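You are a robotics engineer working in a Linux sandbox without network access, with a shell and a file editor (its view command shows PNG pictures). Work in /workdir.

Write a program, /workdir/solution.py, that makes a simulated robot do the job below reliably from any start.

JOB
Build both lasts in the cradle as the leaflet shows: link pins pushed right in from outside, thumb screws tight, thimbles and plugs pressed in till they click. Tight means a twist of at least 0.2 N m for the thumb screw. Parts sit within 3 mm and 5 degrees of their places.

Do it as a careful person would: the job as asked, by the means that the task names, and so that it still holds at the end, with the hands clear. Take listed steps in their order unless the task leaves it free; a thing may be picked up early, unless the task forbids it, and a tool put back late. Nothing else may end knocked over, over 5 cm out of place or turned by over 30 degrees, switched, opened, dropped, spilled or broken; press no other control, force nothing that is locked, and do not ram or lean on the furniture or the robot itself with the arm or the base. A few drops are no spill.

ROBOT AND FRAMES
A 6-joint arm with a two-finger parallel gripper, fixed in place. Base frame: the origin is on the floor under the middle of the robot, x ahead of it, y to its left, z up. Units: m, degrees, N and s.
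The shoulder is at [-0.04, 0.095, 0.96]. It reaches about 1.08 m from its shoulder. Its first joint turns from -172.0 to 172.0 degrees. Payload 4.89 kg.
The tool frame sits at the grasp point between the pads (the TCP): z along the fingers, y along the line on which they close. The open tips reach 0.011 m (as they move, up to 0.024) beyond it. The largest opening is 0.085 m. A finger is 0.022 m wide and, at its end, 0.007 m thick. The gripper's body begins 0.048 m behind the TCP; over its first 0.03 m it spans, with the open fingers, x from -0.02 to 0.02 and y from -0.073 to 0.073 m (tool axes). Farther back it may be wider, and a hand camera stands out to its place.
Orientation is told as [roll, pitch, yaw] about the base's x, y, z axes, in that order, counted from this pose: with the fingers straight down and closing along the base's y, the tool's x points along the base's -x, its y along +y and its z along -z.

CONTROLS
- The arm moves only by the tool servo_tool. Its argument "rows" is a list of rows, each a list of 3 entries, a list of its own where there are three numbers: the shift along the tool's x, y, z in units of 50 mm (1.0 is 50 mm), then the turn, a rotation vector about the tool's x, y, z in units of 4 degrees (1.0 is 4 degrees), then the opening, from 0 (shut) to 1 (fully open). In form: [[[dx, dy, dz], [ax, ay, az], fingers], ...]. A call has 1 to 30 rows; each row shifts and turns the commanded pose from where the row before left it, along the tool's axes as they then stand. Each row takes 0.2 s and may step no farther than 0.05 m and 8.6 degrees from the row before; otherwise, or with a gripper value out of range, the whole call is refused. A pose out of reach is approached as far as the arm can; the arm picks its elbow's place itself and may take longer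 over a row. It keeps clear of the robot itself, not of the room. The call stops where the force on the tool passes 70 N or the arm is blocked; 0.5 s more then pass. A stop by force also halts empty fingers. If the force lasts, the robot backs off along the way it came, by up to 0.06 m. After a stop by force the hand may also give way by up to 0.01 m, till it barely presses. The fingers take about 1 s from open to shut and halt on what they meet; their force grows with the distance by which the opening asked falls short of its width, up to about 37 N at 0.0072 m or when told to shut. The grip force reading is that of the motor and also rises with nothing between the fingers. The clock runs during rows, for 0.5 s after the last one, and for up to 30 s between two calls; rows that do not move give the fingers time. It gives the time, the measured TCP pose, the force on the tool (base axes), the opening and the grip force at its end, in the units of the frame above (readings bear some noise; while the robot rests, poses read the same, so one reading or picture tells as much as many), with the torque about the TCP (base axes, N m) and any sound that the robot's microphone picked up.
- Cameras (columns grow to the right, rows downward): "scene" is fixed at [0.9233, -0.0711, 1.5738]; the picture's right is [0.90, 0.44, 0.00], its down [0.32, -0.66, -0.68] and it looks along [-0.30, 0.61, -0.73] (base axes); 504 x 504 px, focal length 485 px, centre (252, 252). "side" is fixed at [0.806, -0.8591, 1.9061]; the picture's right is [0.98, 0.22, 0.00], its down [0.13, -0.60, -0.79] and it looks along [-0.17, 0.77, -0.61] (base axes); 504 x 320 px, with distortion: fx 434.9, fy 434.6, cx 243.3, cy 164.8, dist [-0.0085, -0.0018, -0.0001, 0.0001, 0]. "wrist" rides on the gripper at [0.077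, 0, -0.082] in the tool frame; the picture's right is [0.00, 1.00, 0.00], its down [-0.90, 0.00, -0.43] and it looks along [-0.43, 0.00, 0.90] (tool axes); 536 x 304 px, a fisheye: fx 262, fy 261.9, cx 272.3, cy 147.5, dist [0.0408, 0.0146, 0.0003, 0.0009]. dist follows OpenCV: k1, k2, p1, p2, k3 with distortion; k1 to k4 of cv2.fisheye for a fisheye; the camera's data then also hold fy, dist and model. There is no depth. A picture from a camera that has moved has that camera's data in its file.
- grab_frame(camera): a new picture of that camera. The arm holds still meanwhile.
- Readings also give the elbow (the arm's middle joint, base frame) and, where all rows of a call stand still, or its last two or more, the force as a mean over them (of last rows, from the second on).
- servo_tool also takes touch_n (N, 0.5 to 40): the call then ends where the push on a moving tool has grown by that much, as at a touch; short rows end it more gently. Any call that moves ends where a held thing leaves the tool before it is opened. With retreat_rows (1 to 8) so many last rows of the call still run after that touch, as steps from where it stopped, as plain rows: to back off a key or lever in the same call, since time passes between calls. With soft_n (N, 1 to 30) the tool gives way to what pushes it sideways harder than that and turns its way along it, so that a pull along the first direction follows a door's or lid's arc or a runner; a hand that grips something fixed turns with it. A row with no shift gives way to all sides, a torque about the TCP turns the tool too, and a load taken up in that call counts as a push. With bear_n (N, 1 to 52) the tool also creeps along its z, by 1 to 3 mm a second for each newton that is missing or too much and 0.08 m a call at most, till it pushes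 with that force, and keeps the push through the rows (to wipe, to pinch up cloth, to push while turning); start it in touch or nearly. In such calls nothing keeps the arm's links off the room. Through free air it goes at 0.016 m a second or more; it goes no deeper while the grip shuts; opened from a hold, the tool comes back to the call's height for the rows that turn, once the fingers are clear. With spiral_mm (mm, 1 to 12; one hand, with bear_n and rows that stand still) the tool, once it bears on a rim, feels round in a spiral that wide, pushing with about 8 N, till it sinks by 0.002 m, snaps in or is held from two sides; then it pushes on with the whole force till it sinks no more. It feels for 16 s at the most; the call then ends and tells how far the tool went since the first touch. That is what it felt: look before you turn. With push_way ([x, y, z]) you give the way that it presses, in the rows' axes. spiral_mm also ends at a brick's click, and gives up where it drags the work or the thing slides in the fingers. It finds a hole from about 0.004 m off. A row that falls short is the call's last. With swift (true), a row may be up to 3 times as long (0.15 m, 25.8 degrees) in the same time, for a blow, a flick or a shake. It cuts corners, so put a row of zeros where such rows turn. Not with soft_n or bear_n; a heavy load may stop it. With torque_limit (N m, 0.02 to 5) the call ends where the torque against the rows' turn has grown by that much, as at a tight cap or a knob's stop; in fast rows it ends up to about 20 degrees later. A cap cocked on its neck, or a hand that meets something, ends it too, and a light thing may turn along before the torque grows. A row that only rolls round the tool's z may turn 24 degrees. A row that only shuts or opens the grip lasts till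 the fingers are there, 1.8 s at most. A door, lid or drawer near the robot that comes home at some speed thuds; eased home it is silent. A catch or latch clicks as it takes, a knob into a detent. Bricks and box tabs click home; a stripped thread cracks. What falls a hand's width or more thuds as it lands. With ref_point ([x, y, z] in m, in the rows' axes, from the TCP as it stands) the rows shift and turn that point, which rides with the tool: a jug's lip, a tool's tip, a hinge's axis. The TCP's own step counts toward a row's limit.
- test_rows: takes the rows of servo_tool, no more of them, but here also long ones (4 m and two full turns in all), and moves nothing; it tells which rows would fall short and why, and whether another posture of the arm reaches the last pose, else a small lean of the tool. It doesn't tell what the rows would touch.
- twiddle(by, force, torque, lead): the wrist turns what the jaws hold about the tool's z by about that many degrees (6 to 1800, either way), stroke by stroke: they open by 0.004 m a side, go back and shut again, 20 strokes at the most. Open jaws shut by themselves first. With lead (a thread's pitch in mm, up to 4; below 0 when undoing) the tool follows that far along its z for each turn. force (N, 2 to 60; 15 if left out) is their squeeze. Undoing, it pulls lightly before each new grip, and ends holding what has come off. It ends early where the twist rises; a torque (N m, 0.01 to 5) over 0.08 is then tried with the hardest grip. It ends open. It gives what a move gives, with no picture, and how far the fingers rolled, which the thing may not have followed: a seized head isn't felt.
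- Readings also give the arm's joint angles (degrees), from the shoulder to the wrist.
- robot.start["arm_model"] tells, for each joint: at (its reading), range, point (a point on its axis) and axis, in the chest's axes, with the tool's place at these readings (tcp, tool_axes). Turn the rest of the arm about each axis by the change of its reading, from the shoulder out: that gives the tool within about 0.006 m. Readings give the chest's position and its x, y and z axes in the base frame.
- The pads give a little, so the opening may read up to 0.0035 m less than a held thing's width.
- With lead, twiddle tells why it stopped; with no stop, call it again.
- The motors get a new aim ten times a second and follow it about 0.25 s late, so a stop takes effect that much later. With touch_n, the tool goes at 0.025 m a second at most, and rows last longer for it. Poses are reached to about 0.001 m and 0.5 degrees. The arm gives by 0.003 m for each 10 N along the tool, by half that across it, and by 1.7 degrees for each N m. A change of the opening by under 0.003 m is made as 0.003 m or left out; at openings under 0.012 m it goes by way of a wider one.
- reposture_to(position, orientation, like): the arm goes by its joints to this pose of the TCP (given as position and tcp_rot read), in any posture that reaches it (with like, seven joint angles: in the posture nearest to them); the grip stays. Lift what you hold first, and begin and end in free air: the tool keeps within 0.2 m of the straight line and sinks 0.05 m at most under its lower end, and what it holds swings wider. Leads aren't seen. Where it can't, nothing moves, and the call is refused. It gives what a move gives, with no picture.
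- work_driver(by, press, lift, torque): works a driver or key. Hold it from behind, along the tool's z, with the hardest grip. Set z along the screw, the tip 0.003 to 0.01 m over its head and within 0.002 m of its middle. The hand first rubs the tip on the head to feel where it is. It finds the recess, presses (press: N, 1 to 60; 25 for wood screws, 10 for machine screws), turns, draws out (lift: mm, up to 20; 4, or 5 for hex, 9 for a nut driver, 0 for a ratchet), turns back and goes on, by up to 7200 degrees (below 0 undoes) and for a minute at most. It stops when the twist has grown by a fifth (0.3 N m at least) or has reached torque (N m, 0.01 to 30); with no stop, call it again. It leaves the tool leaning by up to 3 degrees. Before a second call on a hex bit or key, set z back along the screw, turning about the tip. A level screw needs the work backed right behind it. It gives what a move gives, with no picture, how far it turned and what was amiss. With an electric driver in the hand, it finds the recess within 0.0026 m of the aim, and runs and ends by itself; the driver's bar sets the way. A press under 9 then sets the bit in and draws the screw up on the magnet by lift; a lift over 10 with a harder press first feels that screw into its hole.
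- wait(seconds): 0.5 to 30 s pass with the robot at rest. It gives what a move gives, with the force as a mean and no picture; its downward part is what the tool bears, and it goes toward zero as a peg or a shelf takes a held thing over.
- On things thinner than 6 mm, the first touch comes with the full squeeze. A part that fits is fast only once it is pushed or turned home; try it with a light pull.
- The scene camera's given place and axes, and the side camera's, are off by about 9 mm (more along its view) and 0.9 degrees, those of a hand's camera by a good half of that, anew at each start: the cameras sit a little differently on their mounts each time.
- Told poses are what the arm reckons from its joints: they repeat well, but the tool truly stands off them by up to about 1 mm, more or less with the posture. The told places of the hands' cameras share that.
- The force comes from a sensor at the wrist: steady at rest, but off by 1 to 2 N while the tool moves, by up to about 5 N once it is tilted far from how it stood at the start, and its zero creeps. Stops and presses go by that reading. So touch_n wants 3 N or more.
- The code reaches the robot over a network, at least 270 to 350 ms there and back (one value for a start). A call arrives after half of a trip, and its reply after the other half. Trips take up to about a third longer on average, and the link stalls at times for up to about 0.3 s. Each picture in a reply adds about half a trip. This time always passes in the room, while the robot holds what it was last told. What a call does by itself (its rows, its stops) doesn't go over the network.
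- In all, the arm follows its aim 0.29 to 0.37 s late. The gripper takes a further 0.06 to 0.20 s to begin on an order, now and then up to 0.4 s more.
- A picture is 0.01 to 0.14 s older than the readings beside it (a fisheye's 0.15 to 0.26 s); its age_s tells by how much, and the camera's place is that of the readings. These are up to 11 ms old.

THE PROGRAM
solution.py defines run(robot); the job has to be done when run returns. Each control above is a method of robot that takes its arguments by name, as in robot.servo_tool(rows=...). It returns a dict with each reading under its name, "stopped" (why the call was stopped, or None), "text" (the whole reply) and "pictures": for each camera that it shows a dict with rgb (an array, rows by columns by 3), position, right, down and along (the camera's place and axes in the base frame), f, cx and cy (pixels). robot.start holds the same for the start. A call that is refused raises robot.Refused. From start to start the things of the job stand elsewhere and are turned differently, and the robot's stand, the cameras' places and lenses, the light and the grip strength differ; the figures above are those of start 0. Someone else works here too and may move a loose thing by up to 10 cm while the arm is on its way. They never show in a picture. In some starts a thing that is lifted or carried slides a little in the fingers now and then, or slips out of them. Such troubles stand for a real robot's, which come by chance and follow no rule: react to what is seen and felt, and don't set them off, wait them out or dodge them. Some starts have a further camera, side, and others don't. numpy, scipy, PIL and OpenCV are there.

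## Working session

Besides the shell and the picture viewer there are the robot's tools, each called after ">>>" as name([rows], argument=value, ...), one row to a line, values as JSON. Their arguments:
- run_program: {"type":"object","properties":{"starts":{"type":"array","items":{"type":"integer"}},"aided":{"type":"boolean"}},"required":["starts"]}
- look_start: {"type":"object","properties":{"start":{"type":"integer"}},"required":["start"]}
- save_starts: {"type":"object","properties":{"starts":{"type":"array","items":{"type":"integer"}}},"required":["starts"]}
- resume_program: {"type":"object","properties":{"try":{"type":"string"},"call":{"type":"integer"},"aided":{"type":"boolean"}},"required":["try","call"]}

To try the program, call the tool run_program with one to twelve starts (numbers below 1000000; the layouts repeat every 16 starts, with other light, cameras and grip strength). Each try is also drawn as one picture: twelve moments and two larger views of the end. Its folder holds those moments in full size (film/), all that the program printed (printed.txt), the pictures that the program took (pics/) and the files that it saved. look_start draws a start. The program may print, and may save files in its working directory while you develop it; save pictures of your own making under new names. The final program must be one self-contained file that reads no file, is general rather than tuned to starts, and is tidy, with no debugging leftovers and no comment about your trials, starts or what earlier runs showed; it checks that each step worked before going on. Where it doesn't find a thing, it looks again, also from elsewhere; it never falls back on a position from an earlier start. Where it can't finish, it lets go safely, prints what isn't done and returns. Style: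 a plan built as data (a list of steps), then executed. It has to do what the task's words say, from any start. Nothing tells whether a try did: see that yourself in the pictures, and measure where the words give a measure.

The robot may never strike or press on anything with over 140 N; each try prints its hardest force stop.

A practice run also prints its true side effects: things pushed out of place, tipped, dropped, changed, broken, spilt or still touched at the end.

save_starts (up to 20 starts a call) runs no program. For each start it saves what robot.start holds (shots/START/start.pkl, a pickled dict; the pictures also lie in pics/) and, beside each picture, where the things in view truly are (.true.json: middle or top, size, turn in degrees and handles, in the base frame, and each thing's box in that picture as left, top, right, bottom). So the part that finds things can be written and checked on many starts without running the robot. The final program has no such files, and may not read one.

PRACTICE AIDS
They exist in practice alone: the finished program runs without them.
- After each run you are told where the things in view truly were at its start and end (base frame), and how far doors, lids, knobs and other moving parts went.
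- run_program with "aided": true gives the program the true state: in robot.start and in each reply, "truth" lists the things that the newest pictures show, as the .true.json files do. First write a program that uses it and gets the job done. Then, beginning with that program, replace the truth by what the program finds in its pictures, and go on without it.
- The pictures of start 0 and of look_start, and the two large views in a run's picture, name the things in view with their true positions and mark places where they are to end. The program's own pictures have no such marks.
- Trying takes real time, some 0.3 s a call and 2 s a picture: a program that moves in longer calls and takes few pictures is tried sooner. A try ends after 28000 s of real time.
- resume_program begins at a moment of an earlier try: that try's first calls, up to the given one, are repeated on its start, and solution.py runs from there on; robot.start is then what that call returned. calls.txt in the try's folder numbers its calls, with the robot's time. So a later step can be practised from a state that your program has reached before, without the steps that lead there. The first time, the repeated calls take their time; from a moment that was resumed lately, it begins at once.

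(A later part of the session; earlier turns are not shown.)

```bash
cd /workdir; sed -n 1,110p runs/034_start55/log.txt | cut -c1-260
```

```text
== STEP 0 [0] find the cradle
   [1] 7s servo 17  p=[536.0, 545.8, 1042.0] r=[0.0, 15.1, 45.0] F=[0.4, -0.3, 0.5] M=[0.06, 0.04, -0.01] o=85.3 g=0.0 mean force: [0.04, -0.02, 0.91]
   [2] picture 0
   [3] 12s servo 11  p=[459.9, 494.3, 908.2] r=[0.0, -19.8, 45.0] F=[0.1, 0.2, 0.0] M=[-0.05, 0.02, 0.01] o=85.3 g=0.0 mean force: [-0.1, 0.21, 0.11]
   [4] picture 1
   [5] 16s servo 13  p=[504.7, 574.3, 901.2] r=[0.1, 0.1, -0.2] F=[0.0, -0.5, 0.1] M=[0.07, 0.01, 0.01] o=85.3 g=0.0 mean force: [-0.4, -0.17, 0.21]
   [6] picture 2
   [7] 20s servo 12  p=[535.2, 580.1, 905.1] r=[-0.1, 9.9, -45.2] F=[-0.1, 0.1, 0.3] M=[-0.02, 0.0, 0.02] o=85.3 g=0.2 mean force: [-0.09, -0.08, 0.18]
   [8] picture 3
   [9] 26s servo 23  p=[540.4, 539.8, 900.9] r=[-0.1, -0.2, 89.8] F=[-0.2, 0.3, 0.0] M=[-0.03, 0.0, 0.01] o=85.3 g=0.1 mean force: [-0.15, 0.27, 0.13]
   [10] picture 4
   [11] 30s servo 12  p=[546.1, 568.8, 905.2] r=[-0.1, 9.8, 134.9] F=[-0.7, -0.3, -0.2] M=[0.06, -0.1, 0.0] o=85.3 g=0.1 mean force: [-0.45, -0.16, -0.06]
   [12] picture 5
   [13] 34s servo 10  p=[573.6, 563.3, 901.6] r=[0.0, -0.1, 160.1] F=[-0.4, -0.1, 0.2] M=[0.02, -0.04, 0.02] o=85.3 g=0.2 mean force: [-0.34, 0.05, 0.13]
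   [14] picture 6
== STEP 1 [14] find the parts
  SURVEY 14 
   [15] 39s servo 20  p=[310.0, 745.4, 1021.5] r=[0.0, 9.9, 69.9] F=[0.2, -0.1, 0.4] M=[0.05, 0.01, 0.0] o=85.3 g=0.1 mean force: [-0.18, -0.16, 0.58]
   [16] picture 7
   [17] 44s servo 15  p=[286.1, 769.5, 1022.2] r=[-0.1, 9.9, 19.9] F=[0.3, -0.2, 0.4] M=[0.04, 0.06, 0.01] o=85.3 g=0.1 mean force: [0.28, 0.03, 0.39]
   [18] picture 8
   [19] 49s servo 16  p=[464.1, 500.3, 1022.3] r=[0.1, 10.0, 44.9] F=[-0.1, 0.0, 0.3] M=[0.02, 0.01, 0.01] o=85.3 g=0.0 mean force: [0.06, -0.04, 0.24]
   [20] picture 9
   [21] 54s servo 16  p=[733.0, 320.4, 1022.1] r=[-0.2, 10.0, 69.7] F=[-0.2, 0.3, 0.4] M=[-0.03, -0.01, 0.02] o=85.3 g=0.0 mean force: [0.02, 0.18, 0.39]
   [22] picture 10
   [23] 58s servo 15  p=[709.3, 345.2, 1022.9] r=[-0.1, 9.9, 19.7] F=[0.5, -0.3, 0.7] M=[0.05, 0.05, 0.0] o=85.3 g=0.3 mean force: [0.42, -0.25, 0.45]
   [24] picture 11
== STEP 2 [24] set in the left forepart
   [25] 72s servo 20  p=[436.9, 751.7, 857.2] r=[0.0, -0.2, 37.7] F=[-0.3, 0.3, 0.3] M=[-0.06, -0.03, 0.01] o=85.3 g=0.2 mean force: [0.06, 0.19, -0.03]
   [26] picture 12
  fit inspect left forepart v=[ 0.2 -0.1  0.   0.   0.  -0. ] s=0.99 n=266 at [ -8.7 205.7  -7.1] err [-0.2  0.8  1.6] -0.1 tilt 0
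  TAKE left forepart at [65, 195, 20] w=82 cost=-100 lean=0 err [-0.2  0.8  1.6] -0.1 tilt 0
   [27] 79s servo 23 {'touch_n': 6} p=[436.9, 751.9, 757.5] r=[0.0, -0.2, 37.7] F=[-0.3, 0.4, 0.4] M=[-0.04, -0.03, -0.01] o=85.3 g=0.1 mean force: [-0.23, 0.21, 0.33]
   [28] 81s servo 1  p=[437.1, 751.9, 758.0] r=[0.0, -0.2, 37.7] F=[0.7, -0.8, 4.1] M=[-0.13, -0.08, 0.02] o=81.6 g=37.7 mean force: [-0.2, -0.07, 2.16]
   [29] picture 13
  HELD left forepart [29] truth-belief in tool [-0.   0.7  0.6] tilt 0
  fit take left forepart v=[0.1 0.8 0.  0.  0.  0.2] s=0.96 n=227 at [ -8.6 206.2  -6.9] err [0.  0.2 0.6] 0.1 tilt 0
  fit take left forepart v=[-0.   0.1  0.2  0.  -0.2  0.1] s=0.95 n=227 at [ -8.5 206.1  -6.8] err [0.  0.4 0.8] 0.2 tilt 0
   [30] 86s servo 16  p=[521.4, 640.7, 795.9] r=[0.1, -0.2, 44.1] F=[-0.5, 0.1, -2.9] M=[0.01, -0.05, 0.02] o=81.6 g=37.9 mean force: [-0.36, 0.15, -3.05]
   [31] picture 14
  HELD left forepart [31] truth-belief in tool [-0.5  0.1  0.5] tilt 0
  fit watch_load left forepart v=[-0.   0.1  0.   0.  -0.   0.1] s=0.94 n=222 at [-28.2  60.5  -0.4] err [-0.5  0.   0.5] -0.5 tilt 0
  fit watch_load left forepart v=[-0.   0.  -0.  -0.   0.1  0. ] s=0.93 n=220 at [-28.1  60.4  -0.3] err [-0.5  0.1  0.6] -0.4 tilt 0
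   [32] 88s servo 3  p=[521.6, 640.9, 789.6] r=[0.1, -0.2, 44.6] F=[0.0, 0.3, -2.9] M=[-0.04, 0.01, 0.02] o=81.6 g=37.7 mean force: [-0.17, 0.14, -3.06]
  lined [ 0.1 -0.1 -0.4  0.1 -0.   0. ]
   [33] 93s servo 20 {'touch_n': 5} p=[521.5, 641.2, 765.9] r=[0.0, -0.3, 44.6] F=[-0.5, 0.6, -1.9] M=[-0.04, -0.06, 0.04] o=81.6 g=37.1 stopped in row 19: the force on the tool changed by as much as was asked; the commanded pose now lies on the row's line, as
  letgo left forepart [ 0.3  0.1 -0.2 -0.  -0.1  0. ] at [46, 59, 28]
   [34] 94s servo 1  p=[521.7, 641.2, 766.1] r=[0.0, -0.3, 44.6] F=[-0.6, 0.1, 0.1] M=[-0.02, -0.07, 0.03] o=85.3 g=0.1 mean force: [-0.37, 0.07, -0.57]
   [35] 97s servo 8  p=[521.6, 641.2, 894.6] r=[0.0, -0.2, 44.6] F=[-0.1, 0.0, -0.6] M=[0.0, 0.02, 0.01] o=85.3 g=0.0 mean force: [-0.38, -0.21, -0.19]
   [36] 100s servo 8  p=[497.3, 617.2, 867.6] r=[-0.1, 15.1, 45.0] F=[0.1, -0.1, 0.9] M=[0.06, 0.02, 0.0] o=60.3 g=0.1 mean force: [0.44, 0.04, 0.38]
   [37] picture 15
  fit measure left forepart v=[ 0.8 -0.   0.   0.   0.   0.1] s=0.97 n=232 at [-27.2  59.9   0.1] err [0.4 0.2 1.6] 0.1 tilt 0
== STEP 3 [37] set in the right forepart
   [38] 104s servo 15  p=[738.8, 468.5, 858.2] r=[0.0, 0.1, 50.9] F=[-0.2, -0.1, 0.2] M=[0.01, -0.01, 0.02] o=85.3 g=0.1 mean force: [0.08, -0.09, -0.04]
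   [39] picture 16
  fit inspect right forepart v=[ 0.1 -0.   0.   0.   0.   0. ] s=1.00 n=269 at [   5.5 -223.4    5.8] err [-0.1 -0.8  1.6] -0.3 tilt 0
  TAKE right forepart at [79, -215, 20] w=82 cost=-100 lean=0 err [-0.1 -0.8  1.6] -0.3 tilt 0
   [40] 110s servo 23 {'touch_n': 6} p=[739.0, 468.3, 757.7] r=[0.0, 0.1, 50.9] F=[-0.3, 0.1, 0.3] M=[-0.01, -0.02, 0.01] o=85.3 g=0.1 mean force: [-0.11, 0.06, 0.25]
   [41] 113s servo 1  p=[739.0, 468.5, 758.2] r=[0.0, 0.0, 50.9] F=[-0.3, -0.4, 4.0] M=[-0.18, -0.13, 0.01] o=81.9 g=37.6 mean force: [-0.34, 0.08, 2.09]
   [42] picture 17
  HELD right forepart [42] truth-belief in tool [ 0.  -0.8  0.6] tilt 0
  fit take right forepart v=[-0.4 -0.8  0.   0.   0.  -0.1] s=0.96 n=206 at [   5.2 -224.2    5.7] err [-0.3 -0.2  0.6] -0.4 tilt 0
  fit take right forepart v=[-0.  -0.1  0.   0.  -0.3 -0.1] s=0.96 n=210 at [   5.3 -224.1    5.6] err [-0.4 -0.2  0.6] -0.5 tilt 0
   [43] 117s servo 18  p=[622.0, 554.1, 836.9] r=[-3.4, -2.4, 46.3] F=[-3.3, -0.6, 2.6] M=[-0.01, -0.12, 0.0] o=29.6 g=0.1 stops so far: 1, the hardest at 70 N / stopped in row 15: the force on the tool passed its limit at 70 N (the readings are from after the
TROUBLE [43] the arm did not get to where it was sent (stopped in row 15: the force on the tool passed its limit at 70 N (the readings are from after the stop); the commanded pose is now the measured one)
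  letgo right forepart [0. 0. 0. 0. 0. 0.] at [56, -72, 99]
   [44] 120s servo 1  p=[622.8, 553.8, 834.9] r=[-3.4, -2.3, 46.4] F=[-0.2, -0.1, -0.1] M=[0.02, -0.01, 0.03] o=85.3 g=0.1 mean force: [-0.86, -0.17, 0.44] / stops so far: 1, the hardest at 70 N
   [45] 122s servo 4  p=[622.8, 553.8, 834.9] r=[-3.4, -2.3, 46.4] F=[-0.2, 0.1, 0.0] M=[-0.01, 0.0, 0.03] o=85.3 g=0.0 mean force: [-0.33, 0.11, -0.06] / stops so far: 1, the hardest at 70 N
   [46] 124s servo 6  p=[620.6, 554.7, 923.5] r=[-3.4, -2.3, 46.4] F=[-0.3, 0.1, -0.6] M=[-0.02, -0.03, 0.01] o=85.3 g=0.0 mean force: [-0.58, -0.11, -0.23] / stops so far: 1, the hardest at 70 N
   [47] 125s servo 4  p=[620.6, 554.7, 923.4] r=[-3.4, -2.3, 46.4] F=[-0.2, -0.2, -0.4] M=[0.03, -0.02, 0.02] o=85.3 g=0.0 mean force: [-0.35, -0.01, -0.35] / stops so far: 1, the hardest at 70 N
   [48] 127s servo 3  p=[620.6, 554.7, 923.4] r=[-3.4, -2.3, 46.4] F=[-0.4, 0.3, -0.4] M=[-0.05, -0.04, 0.01] o=85.3 g=0.1 mean force: [-0.34, -0.05, -0.35] / stops so far: 1, the hardest at 70 N
  SURVEY 48 {'right forepart': 1}
   [49] 132s servo 17  p=[309.6, 745.3, 1021.3] r=[0.1, 10.1, 70.2] F=[0.5, -0.3, -0.3] M=[0.06, 0.08, -0.02] o=85.3 g=0.1 mean force: [-0.28, -0.26, 0.32] / stops so far: 1, the hardest at 70 N
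   [50] picture 18
   [51] 136s servo 15  p=[285.5, 769.3, 1022.2] r=[0.0, 10.0, 20.1] F=[0.9, -0.6, 0.7] M=[0.09, 0.12, 0.0] o=85.3 g=0.0 mean force: [0.62, -0.26, 0.42] / stops so far: 1, the hardest at 70 N
   [52] picture 19
   [53] 141s servo 16  p=[465.3, 500.2, 1021.9] r=[0.1, 10.0, 44.8] F=[0.2, 0.0, 0.3] M=[0.02, 0.06, 0.01] o=85.3 g=0.0 mean force: [0.2, -0.24, 0.48] / stops so far: 1, the hardest at 70 N
   [54] picture 20
   [55] 146s servo 16  p=[734.5, 321.7, 1021.9] r=[-0.1, 10.0, 70.0] F=[-0.1, 0.0, 0.1] M=[0.02, 0.01, 0.01] o=85.3 g=0.0 mean force: [0.1, 0.04, 0.25] / stops so far: 1, the hardest at 70 N
   [56] picture 21
   [57] 150s servo 15  p=[710.2, 345.4, 1021.4] r=[-0.2, 10.0, 19.9] F=[0.3, -0.1, 0.4] M=[0.03, 0.07, 0.02] o=85.3 g=0.0 mean force: [0.34, -0.11, 0.37] / stops so far: 1, the hardest at 70 N
   [58] picture 22
   [59] 162s servo 21  p=[618.8, 588.1, 894.5] r=[0.0, -5.0, -79.9] F=[0.0, -0.4, 0.1] M=[0.07, 0.02, 0.01] o=85.3 g=0.0 mean force: [-0.24, -0.33, 0.15] / stops so far: 1, the hardest at 70 N
   [60] picture 23
   [61] 166s servo 16  p=[584.8, 574.6, 895.7] r=[0.1, -12.2, -20.1] F=[-0.2, 0.4, -0.6] M=[-0.05, -0.04, 0.0] o=85.3 g=0.0 mean force: [-0.24, 0.09, -0.55] / stops so far: 1, the hardest at 70 N
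   [62] picture 24
   [63] 171s servo 17  p=[590.4, 526.9, 895.1] r=[0.1, -14.9, 44.8] F=[-0.5, 0.3, -0.5] M=[-0.05, -0.06, -0.02] o=85.3 g=0.0 mean force: [-0.31, 0.46, -0.38] / stops so far: 1, the hardest at 70 N
   [64] picture 25
   [65] 175s servo 12  p=[633.4, 569.7, 895.6] r=[0.0, 14.8, 44.9] F=[0.3, -0.5, 0.5] M=[0.09, 0.05, -0.02] o=85.3 g=0.1 mean force: [-0.36, -0.56, 0.96] / stops so far: 1, the hardest at 70 N
   [66] picture 26
   [67] 180s servo 17  p=[638.1, 521.7, 895.5] r=[0.2, -11.9, 109.8] F=[0.3, 0.1, 0.2] M=[-0.03, 0.06, 0.03] o=85.3 g=0.1 mean force: [0.13, 0.25, 0.24] / stops so far: 1, the hardest at 70 N
   [68] picture 27
   [69] 185s servo 16  p=[651.8, 555.9, 895.0] r=[-0.2, -5.0, 170.0] F=[-0.3, -0.2, -0.2] M=[0.0, -0.02, 0.01] o=85.3 g=0.1 mean force: [-0.22, -0.42, 0.07] / stops so far: 1, the hardest at 70 N
   [70] picture 28
  guess right forepart near [55, -70, 21] views 6 best 1.46 at [55, -70, 38] 32s
  guess right forepart near [55, -70, 38] views 6 best 1.35 at [55, -70, 38] 1s
  LYING right forepart s=0.95 n=1234 at [50, -67, 39] z-axis [-0.26 -0.2   0.95] err [-0.2 -1.2  1.1] 0.4 tilt 19
   [71] 222s servo 24  p=[496.7, 617.2, 868.0] r=[-0.1, 14.9, 45.2] F=[0.1, -0.2, 0.9] M=[0.07, 0.02, 0.0] o=60.3 g=0.1 mean force: [0.47, 0.09, 0.73] / stops so far: 1, the hardest at 70 N
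   [72] picture 29
  fit measure left forepart v=[ 0.   0.3  0.   0.   0.  -0.1] s=0.98 n=230 at [-27.2  60.2   0. ] err [0.4 0.4 1.6] -0.0 tilt 0
  TAKE right forepart at [50, -67, 39] w=82 cost=-93 lean=19 err [-0.2 -1.2  1.1] 0.4 tilt 19
   [73] 227s servo 19  p=[614.6, 544.6, 908.9] r=[-18.9, -0.7, 125.5] F=[-0.7, 0.4, -0.8] M=[-0.06, -0.11, -0.03] o=85.3 g=0.1 mean force: [-0.5, 0.15, -0.69] / stops so far: 1, the hardest at 70 N
   [74] 234s servo 28 {'touch_n': 6} p=[625.4, 554.0, 783.9] r=[-18.9, -0.7, 125.5] F=[-0.4, 0.2, 0.2] M=[-0.05, -0.03, 0.0] o=85.3 g=0.1 mean force: [-0.38, 0.06, -0.29] / stops so far: 1, the hardest at 70 N
   [75] 235s servo 1  p=[625.3, 553.9, 784.1] r=[-18.8, -0.7, 125.4] F=[-0.3, -0.3, -0.1] M=[0.01, -0.04, 0.01] o=81.1 g=38.1 mean force: [-0.52, -0.02, -0.1] / stops so far: 1, the hardest at 70 N
   [76] 240s servo 16  p=[717.9, 464.7, 778.4] r=[0.1, -0.3, 75.2] F=[-0.2, 0.1, -2.8] M=[-0.01, -0.02, 0.02] o=81.1 g=37.8 mean force: [-0.1, -0.09, -2.7] / stops so far: 1, the hardest at 70 N
   [77] 243s servo 15 {'touch_n': 4} p=[717.8, 464.6, 765.0] r=[0.2, -0.3, 75.2] F=[0.2, 0.0, -2.3] M=[0.01, 0.04, 0.02] o=81.1 g=38.8 stops so far: 1, the hardest at 70 N / stopped in row 12: the force on the tool changed by as much as was asked; the commande
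  letgo right forepart [ 0.5  0.3 -0.1  0.2 -0.2  0.2] at [60, -200, 20]
   [78] 244s servo 1  p=[717.9, 464.7, 765.2] r=[0.1, -0.3, 75.2] F=[-0.5, 0.0, 0.0] M=[0.0, -0.05, 0.02] o=85.3 g=0.0 mean force: [-0.19, 0.05, -0.44] / stops so far: 1, the hardest at 70 N
   [79] 247s servo 8  p=[717.3, 464.4, 894.8] r=[0.1, -0.3, 75.2] F=[0.5, -0.3, -0.2] M=[0.04, 0.1, 0.0] o=85.3 g=0.3 mean force: [-0.04, -0.16, -0.12] / stops so far: 1, the hardest at 70 N
   [80] 250s servo 7  p=[717.6, 464.3, 857.7] r=[-0.2, 0.3, 74.7] F=[0.1, 0.1, 0.4] M=[-0.02, 0.03, 0.02] o=85.3 g=0.1 mean force: [0.37, 0.2, 0.01] / stops so far: 1, the hardest at 70 N
```

```bash
cd /workdir; cat src/a_geometry.py src/d_hand.py src/e_bench.py
```

```text
"""Builds a pair of shoe lasts in their cradle, in the order of the leaflet.

The things are found by fitting their known shapes to the hand camera's pictures.
Lengths are in metres, angles in degrees; the tables of shapes are in millimetres.
"""
import contextlib
import copy
import functools
import itertools
import math
import re
from collections import Counter
from dataclasses import dataclass

import cv2
import numpy as np
from scipy.spatial import ConvexHull
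from scipy.spatial.transform import Rotation

MM = 1e-3
BENCH_Z = 0.74
X, Y, Z = np.eye(3)
FINGERS_DOWN = np.diag([-1.0, 1.0, -1.0, 1.0])


class Trouble(Exception):
    """A step did not work."""


# ---------------------------------------------------------------- frames

def frame(p=(0, 0, 0), yaw=0.0, pitch=0.0, roll=0.0):
    T = np.eye(4)
    T[:3, :3] = Rotation.from_euler("xyz", [roll, pitch, yaw], degrees=True).as_matrix()
    T[:3, 3] = p
    return T


def mm(x=0.0, y=0.0, z=0.0, **turns):
    return frame((x * MM, y * MM, z * MM), **turns)


def nudge(v):
    """The frame of a shift in mm and a rotation vector in degrees."""
    T = np.eye(4)
    T[:3, :3] = cv2.Rodrigues(np.radians(np.asarray(v[3:6], float)))[0]
    T[:3, 3] = np.asarray(v[:3]) * MM
    return T


def spin(turn):
    """The frame of a rotation vector in degrees."""
    return nudge(np.r_[0, 0, 0, turn])


def offset(A, B):
    """Where B stands in A: the shift in mm and the rotation vector in degrees."""
    D = inv(A) @ B
    return np.r_[D[:3, 3] / MM, Rotation.from_matrix(D[:3, :3]).as_rotvec(degrees=True)]


def inv(T):
    U = np.eye(4)
    U[:3, :3] = T[:3, :3].T
    U[:3, 3] = -T[:3, :3].T @ T[:3, 3]
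    return U


def apply(T, points):
    return np.asarray(points, float) @ T[:3, :3].T + T[:3, 3]


def shifted(T, by):
    U = T.copy()
    U[:3, 3] += by
    return U


def heading(T):
    return math.degrees(math.atan2(T[1, 0], T[0, 0]))


def angle(a, b):
    return np.degrees(np.arccos(np.clip((a * b).sum(-1), -1, 1)))


def unit(v):
    return v / (np.linalg.norm(v, axis=-1, keepdims=True) + 1e-12)


def wrap(turn):
    return (turn + 180.0) % 360.0 - 180.0


def norm(v):
    return float(np.linalg.norm(v))


# ---------------------------------------------------------------- the hand

FULL_OPENING, SHOULDER, WRIST_RADIUS = 0.085, np.array([0.06, 0, 0.96]), 0.068
CAMERA_AT, CAMERA_WAY = np.array([0.077, 0, -0.0812]), unit(np.array([-0.43, 0, 0.90]))


def wrist_axes(T):
    """For a frame of the tool: the wrist's middle, and the ways into it from the two joints before it."""
    wrist = T[:3, 3] - 0.242 * T[:3, 2]
    x, y = wrist[:2] - SHOULDER[:2]
    swing = math.atan2(y, x) - math.asin(min(1, 0.1333 / math.hypot(x, y)))
    sideways = np.array([-math.sin(swing), math.cos(swing), 0])
    return wrist, unit(np.cross(T[:3, 2], sideways)), sideways


def wrist_joints(T):
    wrist, link, sideways = wrist_axes(T)
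    return np.array([wrist, wrist - 0.0997 * link, wrist - 0.0997 * link - 0.1333 * sideways])


def span(T):
    """How far the arm has to stretch."""
    return norm(wrist_joints(T)[2] - SHOULDER)


def last_joint(T):
    link = wrist_axes(T)[1]
    return math.degrees(math.atan2(link @ T[:3, 1], -link @ T[:3, 0]))


def in_reach(T):
    return T[2, 2] < -0.45 and 0.25 < span(T) < 0.808 and abs(last_joint(T)) < 171


def pulled_in(T):
    """T, drawn towards the robot as far as the arm needs."""
    while span(T) > 0.803:
        T = shifted(T, -0.005 * unit(T[:3, 3] * (1, 1, 0)))
    return T


def between(A, B, step, turn=8.0):
    """Frames from A to B along a straight line, turning the way that the last joint allows."""
    roll_a, roll_b = last_joint(A), last_joint(B)
    A, B = A @ frame(yaw=-roll_a), B @ frame(yaw=-roll_b)
    whole = offset(A, B)
    count = max(1, math.ceil(norm(whole[:3]) * MM / step), math.ceil(norm(whole[3:] + Z * (roll_b - roll_a)) / turn))
    return [A @ nudge(whole * s) @ frame(yaw=roll_a + s * (roll_b - roll_a)) for s in np.arange(1, count + 1) / count]


def tip_reach(opening):
    """How far the finger tips stand beyond the tool's frame."""
    return np.interp(opening / MM, (0, 20, 40, 55, 70, 81, 85), (24.2, 24.3, 23, 20.3, 16.8, 13, 11)) * MM


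def box(x, y, z):
    """The corners of a box, from its three ranges in mm."""
    return np.array([(a, b, c) for a in x for b in y for c in z]) * MM


def finger_boxes(opening):
    """The ranges in mm that the pads and their links take up in the tool's frame."""
    half, tip = opening / 2 / MM, tip_reach(opening) / MM
    one = [((-11, 11), (half, half + 8), (tip - 38, tip)),
           ((-14, 14), (half + 2, half + 22), (tip - 50, tip - 30)),
           ((-19, 19), (half - 1, half + 31), (-70, tip - 44))]
    return np.array(one + [(x, (-y[1], -y[0]), z) for x, y, z in one])


BODY = np.array([((-20, 20), (-30, 30), (-70, -48)),     # the palm
                 ((-42, 42), (-45, 45), (-200, -64)),    # the gripper's housing
                 ((40, 106), (-22, 22), (-130, -72))])   # the camera


@functools.cache
def hand_boxes(*openings):
    """The ranges in mm that the hand takes up with its fingers at some openings in mm, and their corners."""
    boxes = np.vstack([BODY] + [finger_boxes(opening * MM) for opening in openings])
    return boxes, np.array([box(*ranges) for ranges in boxes])


def within(points, boxes, margin):
    """Whether a point comes within a margin of one of the boxes, all in mm."""
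    low, high = boxes[..., 0] - margin, boxes[..., 1] + margin
    points = points[((points > low.min(0)) & (points < high.max(0))).all(1), None]
    return ((points > low) & (points < high)).all(2).any()


class Hand:
    """Moves the tool between frames and keeps the latest readings."""

    def __init__(self, robot):
        self.robot, self.clicks, self.slipped = robot, 0, False
        self.note(robot.start)
        self.aim, self.asked = self.pose, min(self.opening, FULL_OPENING)
        self.white, self.mount = np.ones(3), np.eye(4)

    def note(self, reply):
        roll, pitch, yaw = reply["tcp_rot"]
        self.pose = frame(reply["position"], yaw, pitch, roll) @ FINGERS_DOWN
        self.force, self.moment = np.array(reply["force"]), np.array(reply["moment"])
        self.opening, self.stopped = reply["opening"], reply["stopped"]
        self.clicks += bool(re.search(r"heard:.*(snap|click)", reply["text"]))
        self.slipped |= "left the tool" in (self.stopped or "")

    def _near(self, T):
        miss = offset(self.pose, T)
        return norm(miss[:3]) < 2 and norm(miss[3:]) < 1.5

    def _send(self, path, **feel):
        steps = [offset(a, b) for a, b in zip(path, path[1:])]
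        rows = [[(v[:3] / 50).tolist(), (v[3:] / 4).tolist(), self.asked / FULL_OPENING] for v in steps]
        self.note(self.robot.servo_tool(rows=rows, **feel))

    def go(self, *goals, opening=None, step=0.045, rest=2, **feel):
        """Moves through the goals; feel holds the options of servo_tool. Tells whether it went all the way."""
        if opening is not None:
            self.asked = opening
        path = [self.aim]
        for goal in goals:
            path += between(path[-1], goal, step)
        end = path[-1]
        path += [end] * rest
        for first in range(0, len(path) - 1, 30):
            self._send(path[first:first + 31], **feel)
            if self.stopped:
                break
        if not (self.stopped or feel or self._near(end)):
            self._send([end] * 5)
        self.aim = self.pose
        if self.stopped or norm(offset(self.pose, end)[:3]) > 4:
            return False
        # The motors' aim persists between calls, and the tool rests within half a millimetre of it.
        self.aim = self.pose @ nudge(np.clip(offset(self.pose, end), -0.35, 0.35))
        self.aim[:3, 3] = np.clip(end[:3, 3], self.pose[:3, 3] - 0.55 * MM, self.pose[:3, 3] + 0.55 * MM)
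        return True

    def shift(self, by, **options):
        return self.go(shifted(self.aim, by), **options)

    def grip(self, opening):
        self.go(opening=opening, rest=1)
        self.slipped = False

    def twiddle(self, by, torque):
        """Turns a screw, and tells how far the fingers rolled."""
        reply = self.robot.twiddle(by=by, force=15, torque=torque, lead=math.copysign(THREAD_PITCH, by))
        self.note(reply)
        self.aim, self.asked = self.pose, min(self.opening, FULL_OPENING)
        return abs(reply["fingers rolled"])

    def look(self):
        """A picture of the hand camera, with the fingers left out."""
        picture = self.robot.grab_frame(camera="wrist")["pictures"]["wrist"]
        view = View({**picture, "position": apply(self.pose, CAMERA_AT)}, self.white, self.mount, self.pose)
        return view.without(apply(self.pose, box(*ranges)) for ranges in finger_boxes(self.opening) + (-1.5, 1.5))


# ---------------------------------------------------------------- getting about

CLEAR_HEIGHT = 0.13      # over the bench, for the empty hand
CARRY_HEIGHT = 0.014     # over whatever lies below, for a load: it can't fall far
GROUND_GAP = 0.0008      # the least between the hand and the bench
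CLEAR_OF_LEAFLET = 0.07  # in the cradle's x: the empty hand travels on the robot's side of this


def vantage(target, distance, yaw, pitch=10):
    """A frame of the tool in reach from which the camera looks at target."""
    for lean in np.arange(pitch, -31, -5):
        T = frame(yaw=yaw, pitch=lean) @ FINGERS_DOWN
        T[:3, 3] = target - T[:3, :3] @ (CAMERA_AT + distance * CAMERA_WAY)
        if in_reach(T):
            break
    return pulled_in(T)


def surroundings(x, y, leaflet_x):
    """The height over the bench that the leaflet and the neighbouring work may take up."""
    return np.maximum(np.clip((x - leaflet_x) / 0.55, 0, 0.4) * (abs(y) < 0.33), 0.16 * (abs(y) > 0.53))


class Obstacles:
    """Some things as they stand, for telling where the hand and its load have room."""

    def __init__(self, top, things, misses):
        self.top, self.chart, self.misses = top, Chart(top, 0.38, 0.6), misses
        points = np.vstack([apply(thing.T, thing.shape.skin) for thing in things])
        self.points = points[points[:, 2] > top[2, 3] + 3 * MM]
        self.heights = np.zeros(self.chart.x.shape)
        np.maximum.at(self.heights, self.chart.cells(self.points), self.points[:, 2] - top[2, 3])
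        beyond = surroundings(self.chart.x, self.chart.y, 0.15)
        self.relief = np.maximum(cv2.dilate(self.heights, np.ones((5, 5))), beyond)

    def headroom(self, points):
        """How far the lowest of each set of points is over what lies below it or close beside it."""
        return (points[..., 2] - self.top[2, 3] - self.relief[self.chart.cells(points)]).min(-1)

    def admit(self, T, *openings):
        """Whether the arm reaches T and touches nothing there, with the fingers at these openings in mm."""
        if not in_reach(T) or any(norm(offset(miss, T)) < 12 for miss in self.misses):
            return False
        boxes, corners = hand_boxes(*openings)
        corners, joints = apply(inv(self.top) @ T, corners), wrist_joints(T)
        x, y, z = np.vstack([corners[1], corners[2], apply(inv(self.top), joints) + WRIST_RADIUS * unit(X - Z)]).T
        if corners[..., 2].min() < GROUND_GAP or (z < surroundings(x, y, 0.18) + 0.006).any():
            return False
        low = joints[joints[:, 2] < BENCH_Z + 0.22]
        if any(np.linalg.norm(self.points - joint, axis=1).min() < WRIST_RADIUS for joint in low):
            return False
        return not within(apply(inv(T), self.points) / MM + 1.2 * Z, boxes, 2.0)


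class Bench:
    """Knows where the things are, and takes the hand about among them."""

    def __init__(self, hand):
        self.hand, self.things, self.cradle = hand, [], None
        self.held, self.in_hand = None, None
        self.misses = []  # frames of the tool at which it has just failed to grip something

    @property
    def top(self):
        return self.cradle @ mm(z=-CRADLE_Z)

    @property
    def load(self):
        """The frame of the held thing."""
        return self.hand.pose @ self.in_hand

    def loose(self, kind):
        return [thing for thing in self.things if thing.kind == kind and not thing.built]

    def others(self, *but):
        return [thing for thing in self.things if thing not in but]

    def obstacles(self, *but):
        return Obstacles(self.top, self.others(*but), self.misses)

    def move(self, *goals, **options):
        if not self.hand.go(*goals, **options):
            raise Trouble(f"the arm did not get to where it was sent ({self.hand.stopped})")

    def raised(self, T):
        """T, lifted till the empty hand passes over the things on the bench."""
        level = max([BENCH_Z + CLEAR_HEIGHT] + [thing.corners[:, 2].max() + 0.02 for thing in self.things])
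        lowest = min(apply(T, box((-11, 11), (-50, 50), (24,)))[:, 2].min(), wrist_joints(T)[:, 2].min() - WRIST_RADIUS)
        return pulled_in(shifted(T, Z * max(0, level - lowest)))

    def travel(self, goal, opening=None):
        """Takes the empty hand up, across clear of the leaflet, and down to goal."""
        start, end = self.raised(self.hand.aim), self.raised(goal)
        way = [start, end, end, goal]
        if self.cradle is not None and norm(offset(start, end)) > 50:
            ahead = self.cradle[:3, 0]
            way[1:1] = [shifted(T, -ahead * max(0, (T - self.cradle)[:3, 3] @ ahead - CLEAR_OF_LEAFLET))
                        for T in (start, end)]
        self.move(start, *way, opening=opening)

    def look_from(self, T):
        self.travel(T, FULL_OPENING)
        return self.hand.look()

    def carry(self, T):
        """Takes the held thing to T by the lowest of some arcs, keeping close over the things below."""
        start, goal, room = self.hand.aim, T @ inv(self.in_hand), self.obstacles(self.held)
        grids = [np.mgrid[tuple(slice(low, high, 1j * math.ceil(1.5 + (high - low) / 22)) for low, high in ranges)]
                 for ranges in np.vstack([finger_boxes(self.hand.opening), BODY])]
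        hull = np.vstack([grid.reshape(3, -1).T * MM for grid in grids]
                         + [apply(self.in_hand, self.held.shape.skin[::2])])
        path = [start] + between(start, goal, 0.016, 6)
        ball = WRIST_RADIUS * np.array([-Z, X - Z, -X - Z, Y - Z, -Y - Z])
        points = np.array([np.vstack([apply(U, hull), *(wrist_joints(U)[:, None] + ball)]) for U in path])
        lowest = np.array([apply(U @ self.in_hand, self.held.shape.corners)[:, 2].min() for U in path]) - self.top[2, 3]
        length, bulge = norm(goal[:2, 3] - start[:2, 3]), np.sin(np.linspace(0, np.pi, len(path)))
        arcs = []
        for a, b in itertools.product(np.linspace(-0.45, 0.45, 7), repeat=2):
            shifts = np.outer(bulge, length * np.array([a, b, 0]))
            lifts = np.pad(CARRY_HEIGHT - room.headroom(points + shifts[:, None]), 1, "edge")
            shifts[:, 2] = np.max([lifts[:-2], lifts[1:-1], lifts[2:]], 0)
            arc = [shifted(U, by) for U, by in zip(path, shifts)]
            brink = max(0, -0.14 - apply(inv(self.top), [U[:3, 3] for U in arc])[:, 0].min())
            cost = np.mean(lowest + shifts[:, 2]) + 0.05 * math.hypot(a, b) + brink + any(span(U) > 0.806 for U in arc)
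            arcs.append((cost, arc))
        arc = [pulled_in(U) for U in min(arcs, key=lambda pair: pair[0])[1]]
        self.move(arc[0], *arc, arc[-1], goal, step=0.022)


# ---------------------------------------------------------------- finding things

class Finder(Bench):
    """Finds the things on the bench."""

    def __init__(self, hand):
        super().__init__(hand)
        self.usual_edges, self.lost_at, self.lost_in = None, None, []

    def find_cradle(self):
        """Finds the cradle and, by it, how the hand camera sits on its mount."""
        hand, fixed = self.hand, self.hand.robot.start["pictures"]
        places = [T for name in ("scene", "side") if name in fixed for _, T in cradle_candidates(View(fixed[name]))]
        places += [frame(yaw=swing) @ frame((0.7, 0, BENCH_Z)) for swing in (45, 15, 75, -15, -45, -75)]
        for place in places:
            first = self.look_from(vantage(place[:3, 3], 0.40, heading(place), 15))
            found = [T for score, T in cradle_candidates(first) if score > 1.3]
            if not found:
                continue
            hand.white = hand.white * bench_white(first, found[0])
            views = [self.look_from(vantage(found[0][:3, 3], distance, heading(found[0]) + turn, pitch))
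                     for turn, pitch, distance in ((0, -20, 0.3), (-45, 0, 0.26), (-90, 10, 0.26),
                                                   (45, 0, 0.26), (90, 10, 0.26), (115, 0, 0.26))]
            result = calibrate(views, found[0])
            if result.support > 0.75:
                hand.mount, self.cradle = nudge(result.values[:6]), result.T
                self.things = [Thing("cradle", self.cradle)] + [Thing("peg", self.cradle @ mm(x, y)) for x, y in PEGS]
                return
        raise Trouble("the cradle was not found")

    def missing(self):
        return PARTS - Counter(thing.kind for thing in self.things)

    def find_parts(self, views):
        """Finds the wooden parts that stand upright on the bench."""
        self.things = [thing for thing in self.things if thing.built or thing.kind not in WOODEN]
        fits = [(result, kind) for kind in WOODEN if self.missing()[kind]
                for result in search(kind, views, Chart(self.top, 0.38, 0.6), 12)
                if result.support > 0.6 and result.merit > 0.9]
        for result, kind in sorted(fits, key=lambda pair: -pair[0].support):
            clear = all(overlap(SHAPES[kind], result.T, thing.shape, thing.T) < (0.05 if thing.kind in FLAT else 0.25)
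                        for thing in self.things if thing.kind in WOODEN + FLAT)
            if clear and self.missing()[kind]:
                self.things.append(Thing(kind, result.T))

    def place_tray(self, tray, T):
        tray.T = T
        for thing in self.things:
            if thing.tray is tray:
                thing.T = T @ thing.in_tray

    def find_trays(self, views):
        """Finds both trays, each turned so that its plug and its screw are where they show."""
        def yellowness(T):
            spots = np.array([apply(T @ U, (0, 0, 0)) for kind, U in IN_TRAY if kind in ("plug", "thumb screw")])
            return np.mean([has_colour(view.sample(uv), YELLOW)[k] for view in views for uv in [view.project(spots)]
                            for k in np.flatnonzero(view.shows(uv))] or [0])

        found = []
        for result in search("tray", views, Chart(self.top, 0.38, 0.6), 6):
            if result.support > 0.5 and all(norm(result.T[:3, 3] - turns[0][:3, 3]) > 0.1 for turns in found):
                found.append([result.T @ frame(yaw=turn) for turn in (0, 90, 180, 270)])
        for tray in self.loose("tray") if found else ():
            T = min(itertools.chain(*found), key=lambda T: norm(offset(tray.T, T)))
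            if norm(offset(tray.T, T)) < 130:
                self.place_tray(tray, T)
        stocked = [T for turns in found for T in [max(turns, key=yellowness)] if yellowness(T) > 0.6]
        if not self.loose("tray") and len(stocked) >= 2:
            for tray in (Thing("tray", T) for T in stocked[:2]):
                self.things += [tray] + [Thing(kind, tray.T @ U, tray, U) for kind, U in IN_TRAY + TRAY_FITTINGS]

    def vacancies(self, kind):
        """The empty places in the trays for a kind of thing."""
        return [tray.T @ U for tray in self.loose("tray") for own, U in IN_TRAY
                if own == kind and not any(thing.tray is tray and thing.in_tray is U for thing in self.things)]

    def views_of(self, point):
        """Close views of a point from all sides that the arm gets to."""
        room, wide = self.obstacles(), FULL_OPENING / MM
        stands = [self.raised(vantage(point, 0.22, heading(self.cradle) + yaw, pitch))
                  for yaw, pitch in ((-125, -5), (-65, -12), (0, -15), (0, 25), (65, -12), (125, -5))]
        return [self.look_from(T) for T in stands if room.admit(T, wide)]

    def examine(self, kind, point, things, hints=()):
        """The best fit for a thing that lies in any way near a point, or None; hints are frames that it may have."""
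        def apart(T, U):
            return norm(apply(T, shape.middle) - apply(U, shape.middle))

        def possible(T):
            if any(apart(T, thing.T) < 5 * MM for thing in near if thing.kind == kind):
                return False
            return any(apart(T, hint) < 5 * MM for hint in hints) or not any(
                thing.shape.buries(apply(inv(thing.T) @ T, shape.skin[::3]), 3 * MM)
                for thing in near if thing.kind in WOODEN + FLAT)

        shape, near = SHAPES[kind], [thing for thing in things if norm(thing.middle - point) < thing.shape.radius + 0.1]
        hints = [*hints, *(T for T in self.vacancies(kind) if norm(apply(T, shape.middle) - point) < 0.04)]
        views, turns = [view.behind(near) for view in self.views_of(point)], attitudes(kind)
        if len(views) < 2:
            return None
        found, likely = [], []
        for _ in range(2):
            facing = [view for view in views if view.faces(point)]
            found += guesses(kind, point, facing if len(facing) > 2 else views, things, turns)
            found.sort(key=lambda pair: -pair[0])
            point, turns = apply(found[0][1], shape.middle), [shifted(T, -T[:3, 3]) for _, T in found[:80]]
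        for score, T in found:  # the best few, and then some that are more and more unlike them
            if score > (0.15 if shape.colour is STEEL else 0.35) and len(likely) < 8:
                likely += [T] * all(norm(offset(T, U)) > 5 * len(likely) for U in likely)
        levels = self.top[2, 3] + MM * np.array([0, CRADLE_Z, TRAY_Z, CRADLE_Z + SHELF_Z])
        return next((result for result in fit_lying(kind, likely + hints, views, levels)
                     if result.support > 0.5 and result.count > 50 and possible(result.T)), None)

    def odd_places(self, kind, views):
        """The places where something shows that may be a thing of this kind, the likeliest first."""
        shape, room = SHAPES[kind], self.obstacles()
        chart, points = room.chart, room.chart.points(room.heights + 0.35 * shape.radius)
        odd = oddness(points, views, shape.colour, self.things)
        if shape.colour is STEEL:
            odd = np.maximum(odd - cv2.dilate(self.usual_edges, np.ones((3, 3))), 0)
        on_bench = (abs(chart.x) < 0.26) & (abs(chart.y) < 0.53)
        odd = cv2.GaussianBlur(odd * on_bench, (0, 0), 0.4 * shape.radius / chart.CELL)
        if self.lost_at is not None:
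            odd /= 1 + (np.linalg.norm((points - self.lost_at)[..., :2], axis=-1) / 0.15) ** 2
        for _ in range(4):
            point = points[np.unravel_index(odd.argmax(), odd.shape)]
            yield point
            odd[np.linalg.norm((points - point)[..., :2], axis=-1) < max(shape.radius, 0.025)] = 0

    def find_stray(self, kind, views):
        """Finds a thing that has fallen: into the seat that it was over, or anywhere else."""
        def places():
            yield from [middle(T) for T in hints[:1]]
            yield from self.odd_places(kind, views)
            if best:
                yield middle(best.T)

        def middle(T):
            return apply(T, SHAPES[kind].middle)

        best, hints = None, [T for lost, T in self.lost_in if lost == kind]
        for point in places():
            result = self.examine(kind, point, self.things, [T for T in hints if norm(middle(T) - point) < 0.06])
            if result:
                misses = sum(norm(T[:3, 3] - middle(result.T)) < 0.04 for T in self.misses)
                result.merit *= 0.5 ** misses
                best = max(result, best or result, key=lambda found: found.merit)
                if not misses and (result.support > 0.85 or result.support > 0.6 and result.count > 150):
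                    break
        if best:
            self.things.append(Thing(kind, best.T))

    def survey(self):
        """Finds what is loose on the bench, looking from other sides while something is missing."""
        for turn in (25, 55, 80):
            aims = (0, 0.3, turn), (0, 0.3, -turn), (-0.06, 0, 0), (0, -0.3, turn), (0, -0.3, -turn)
            views = [self.look_from(vantage(apply(self.cradle, (x, y, 0)), 0.38, heading(self.cradle) + yaw))
                     for x, y, yaw in aims]
            self.find_trays(views)
            self.find_parts(views)
            if not self.loose("tray"):
                continue
            if self.usual_edges is None:
                room = self.obstacles()
                self.usual_edges = oddness(room.chart.points(room.heights + 0.01), views, STEEL, self.things)
            for kind in self.missing().elements():
                self.find_stray(kind, views)
            if not self.missing():
                self.lost_at, self.lost_in = None, []
                return
        raise Trouble("not found: " + ", ".join(self.missing()))
```

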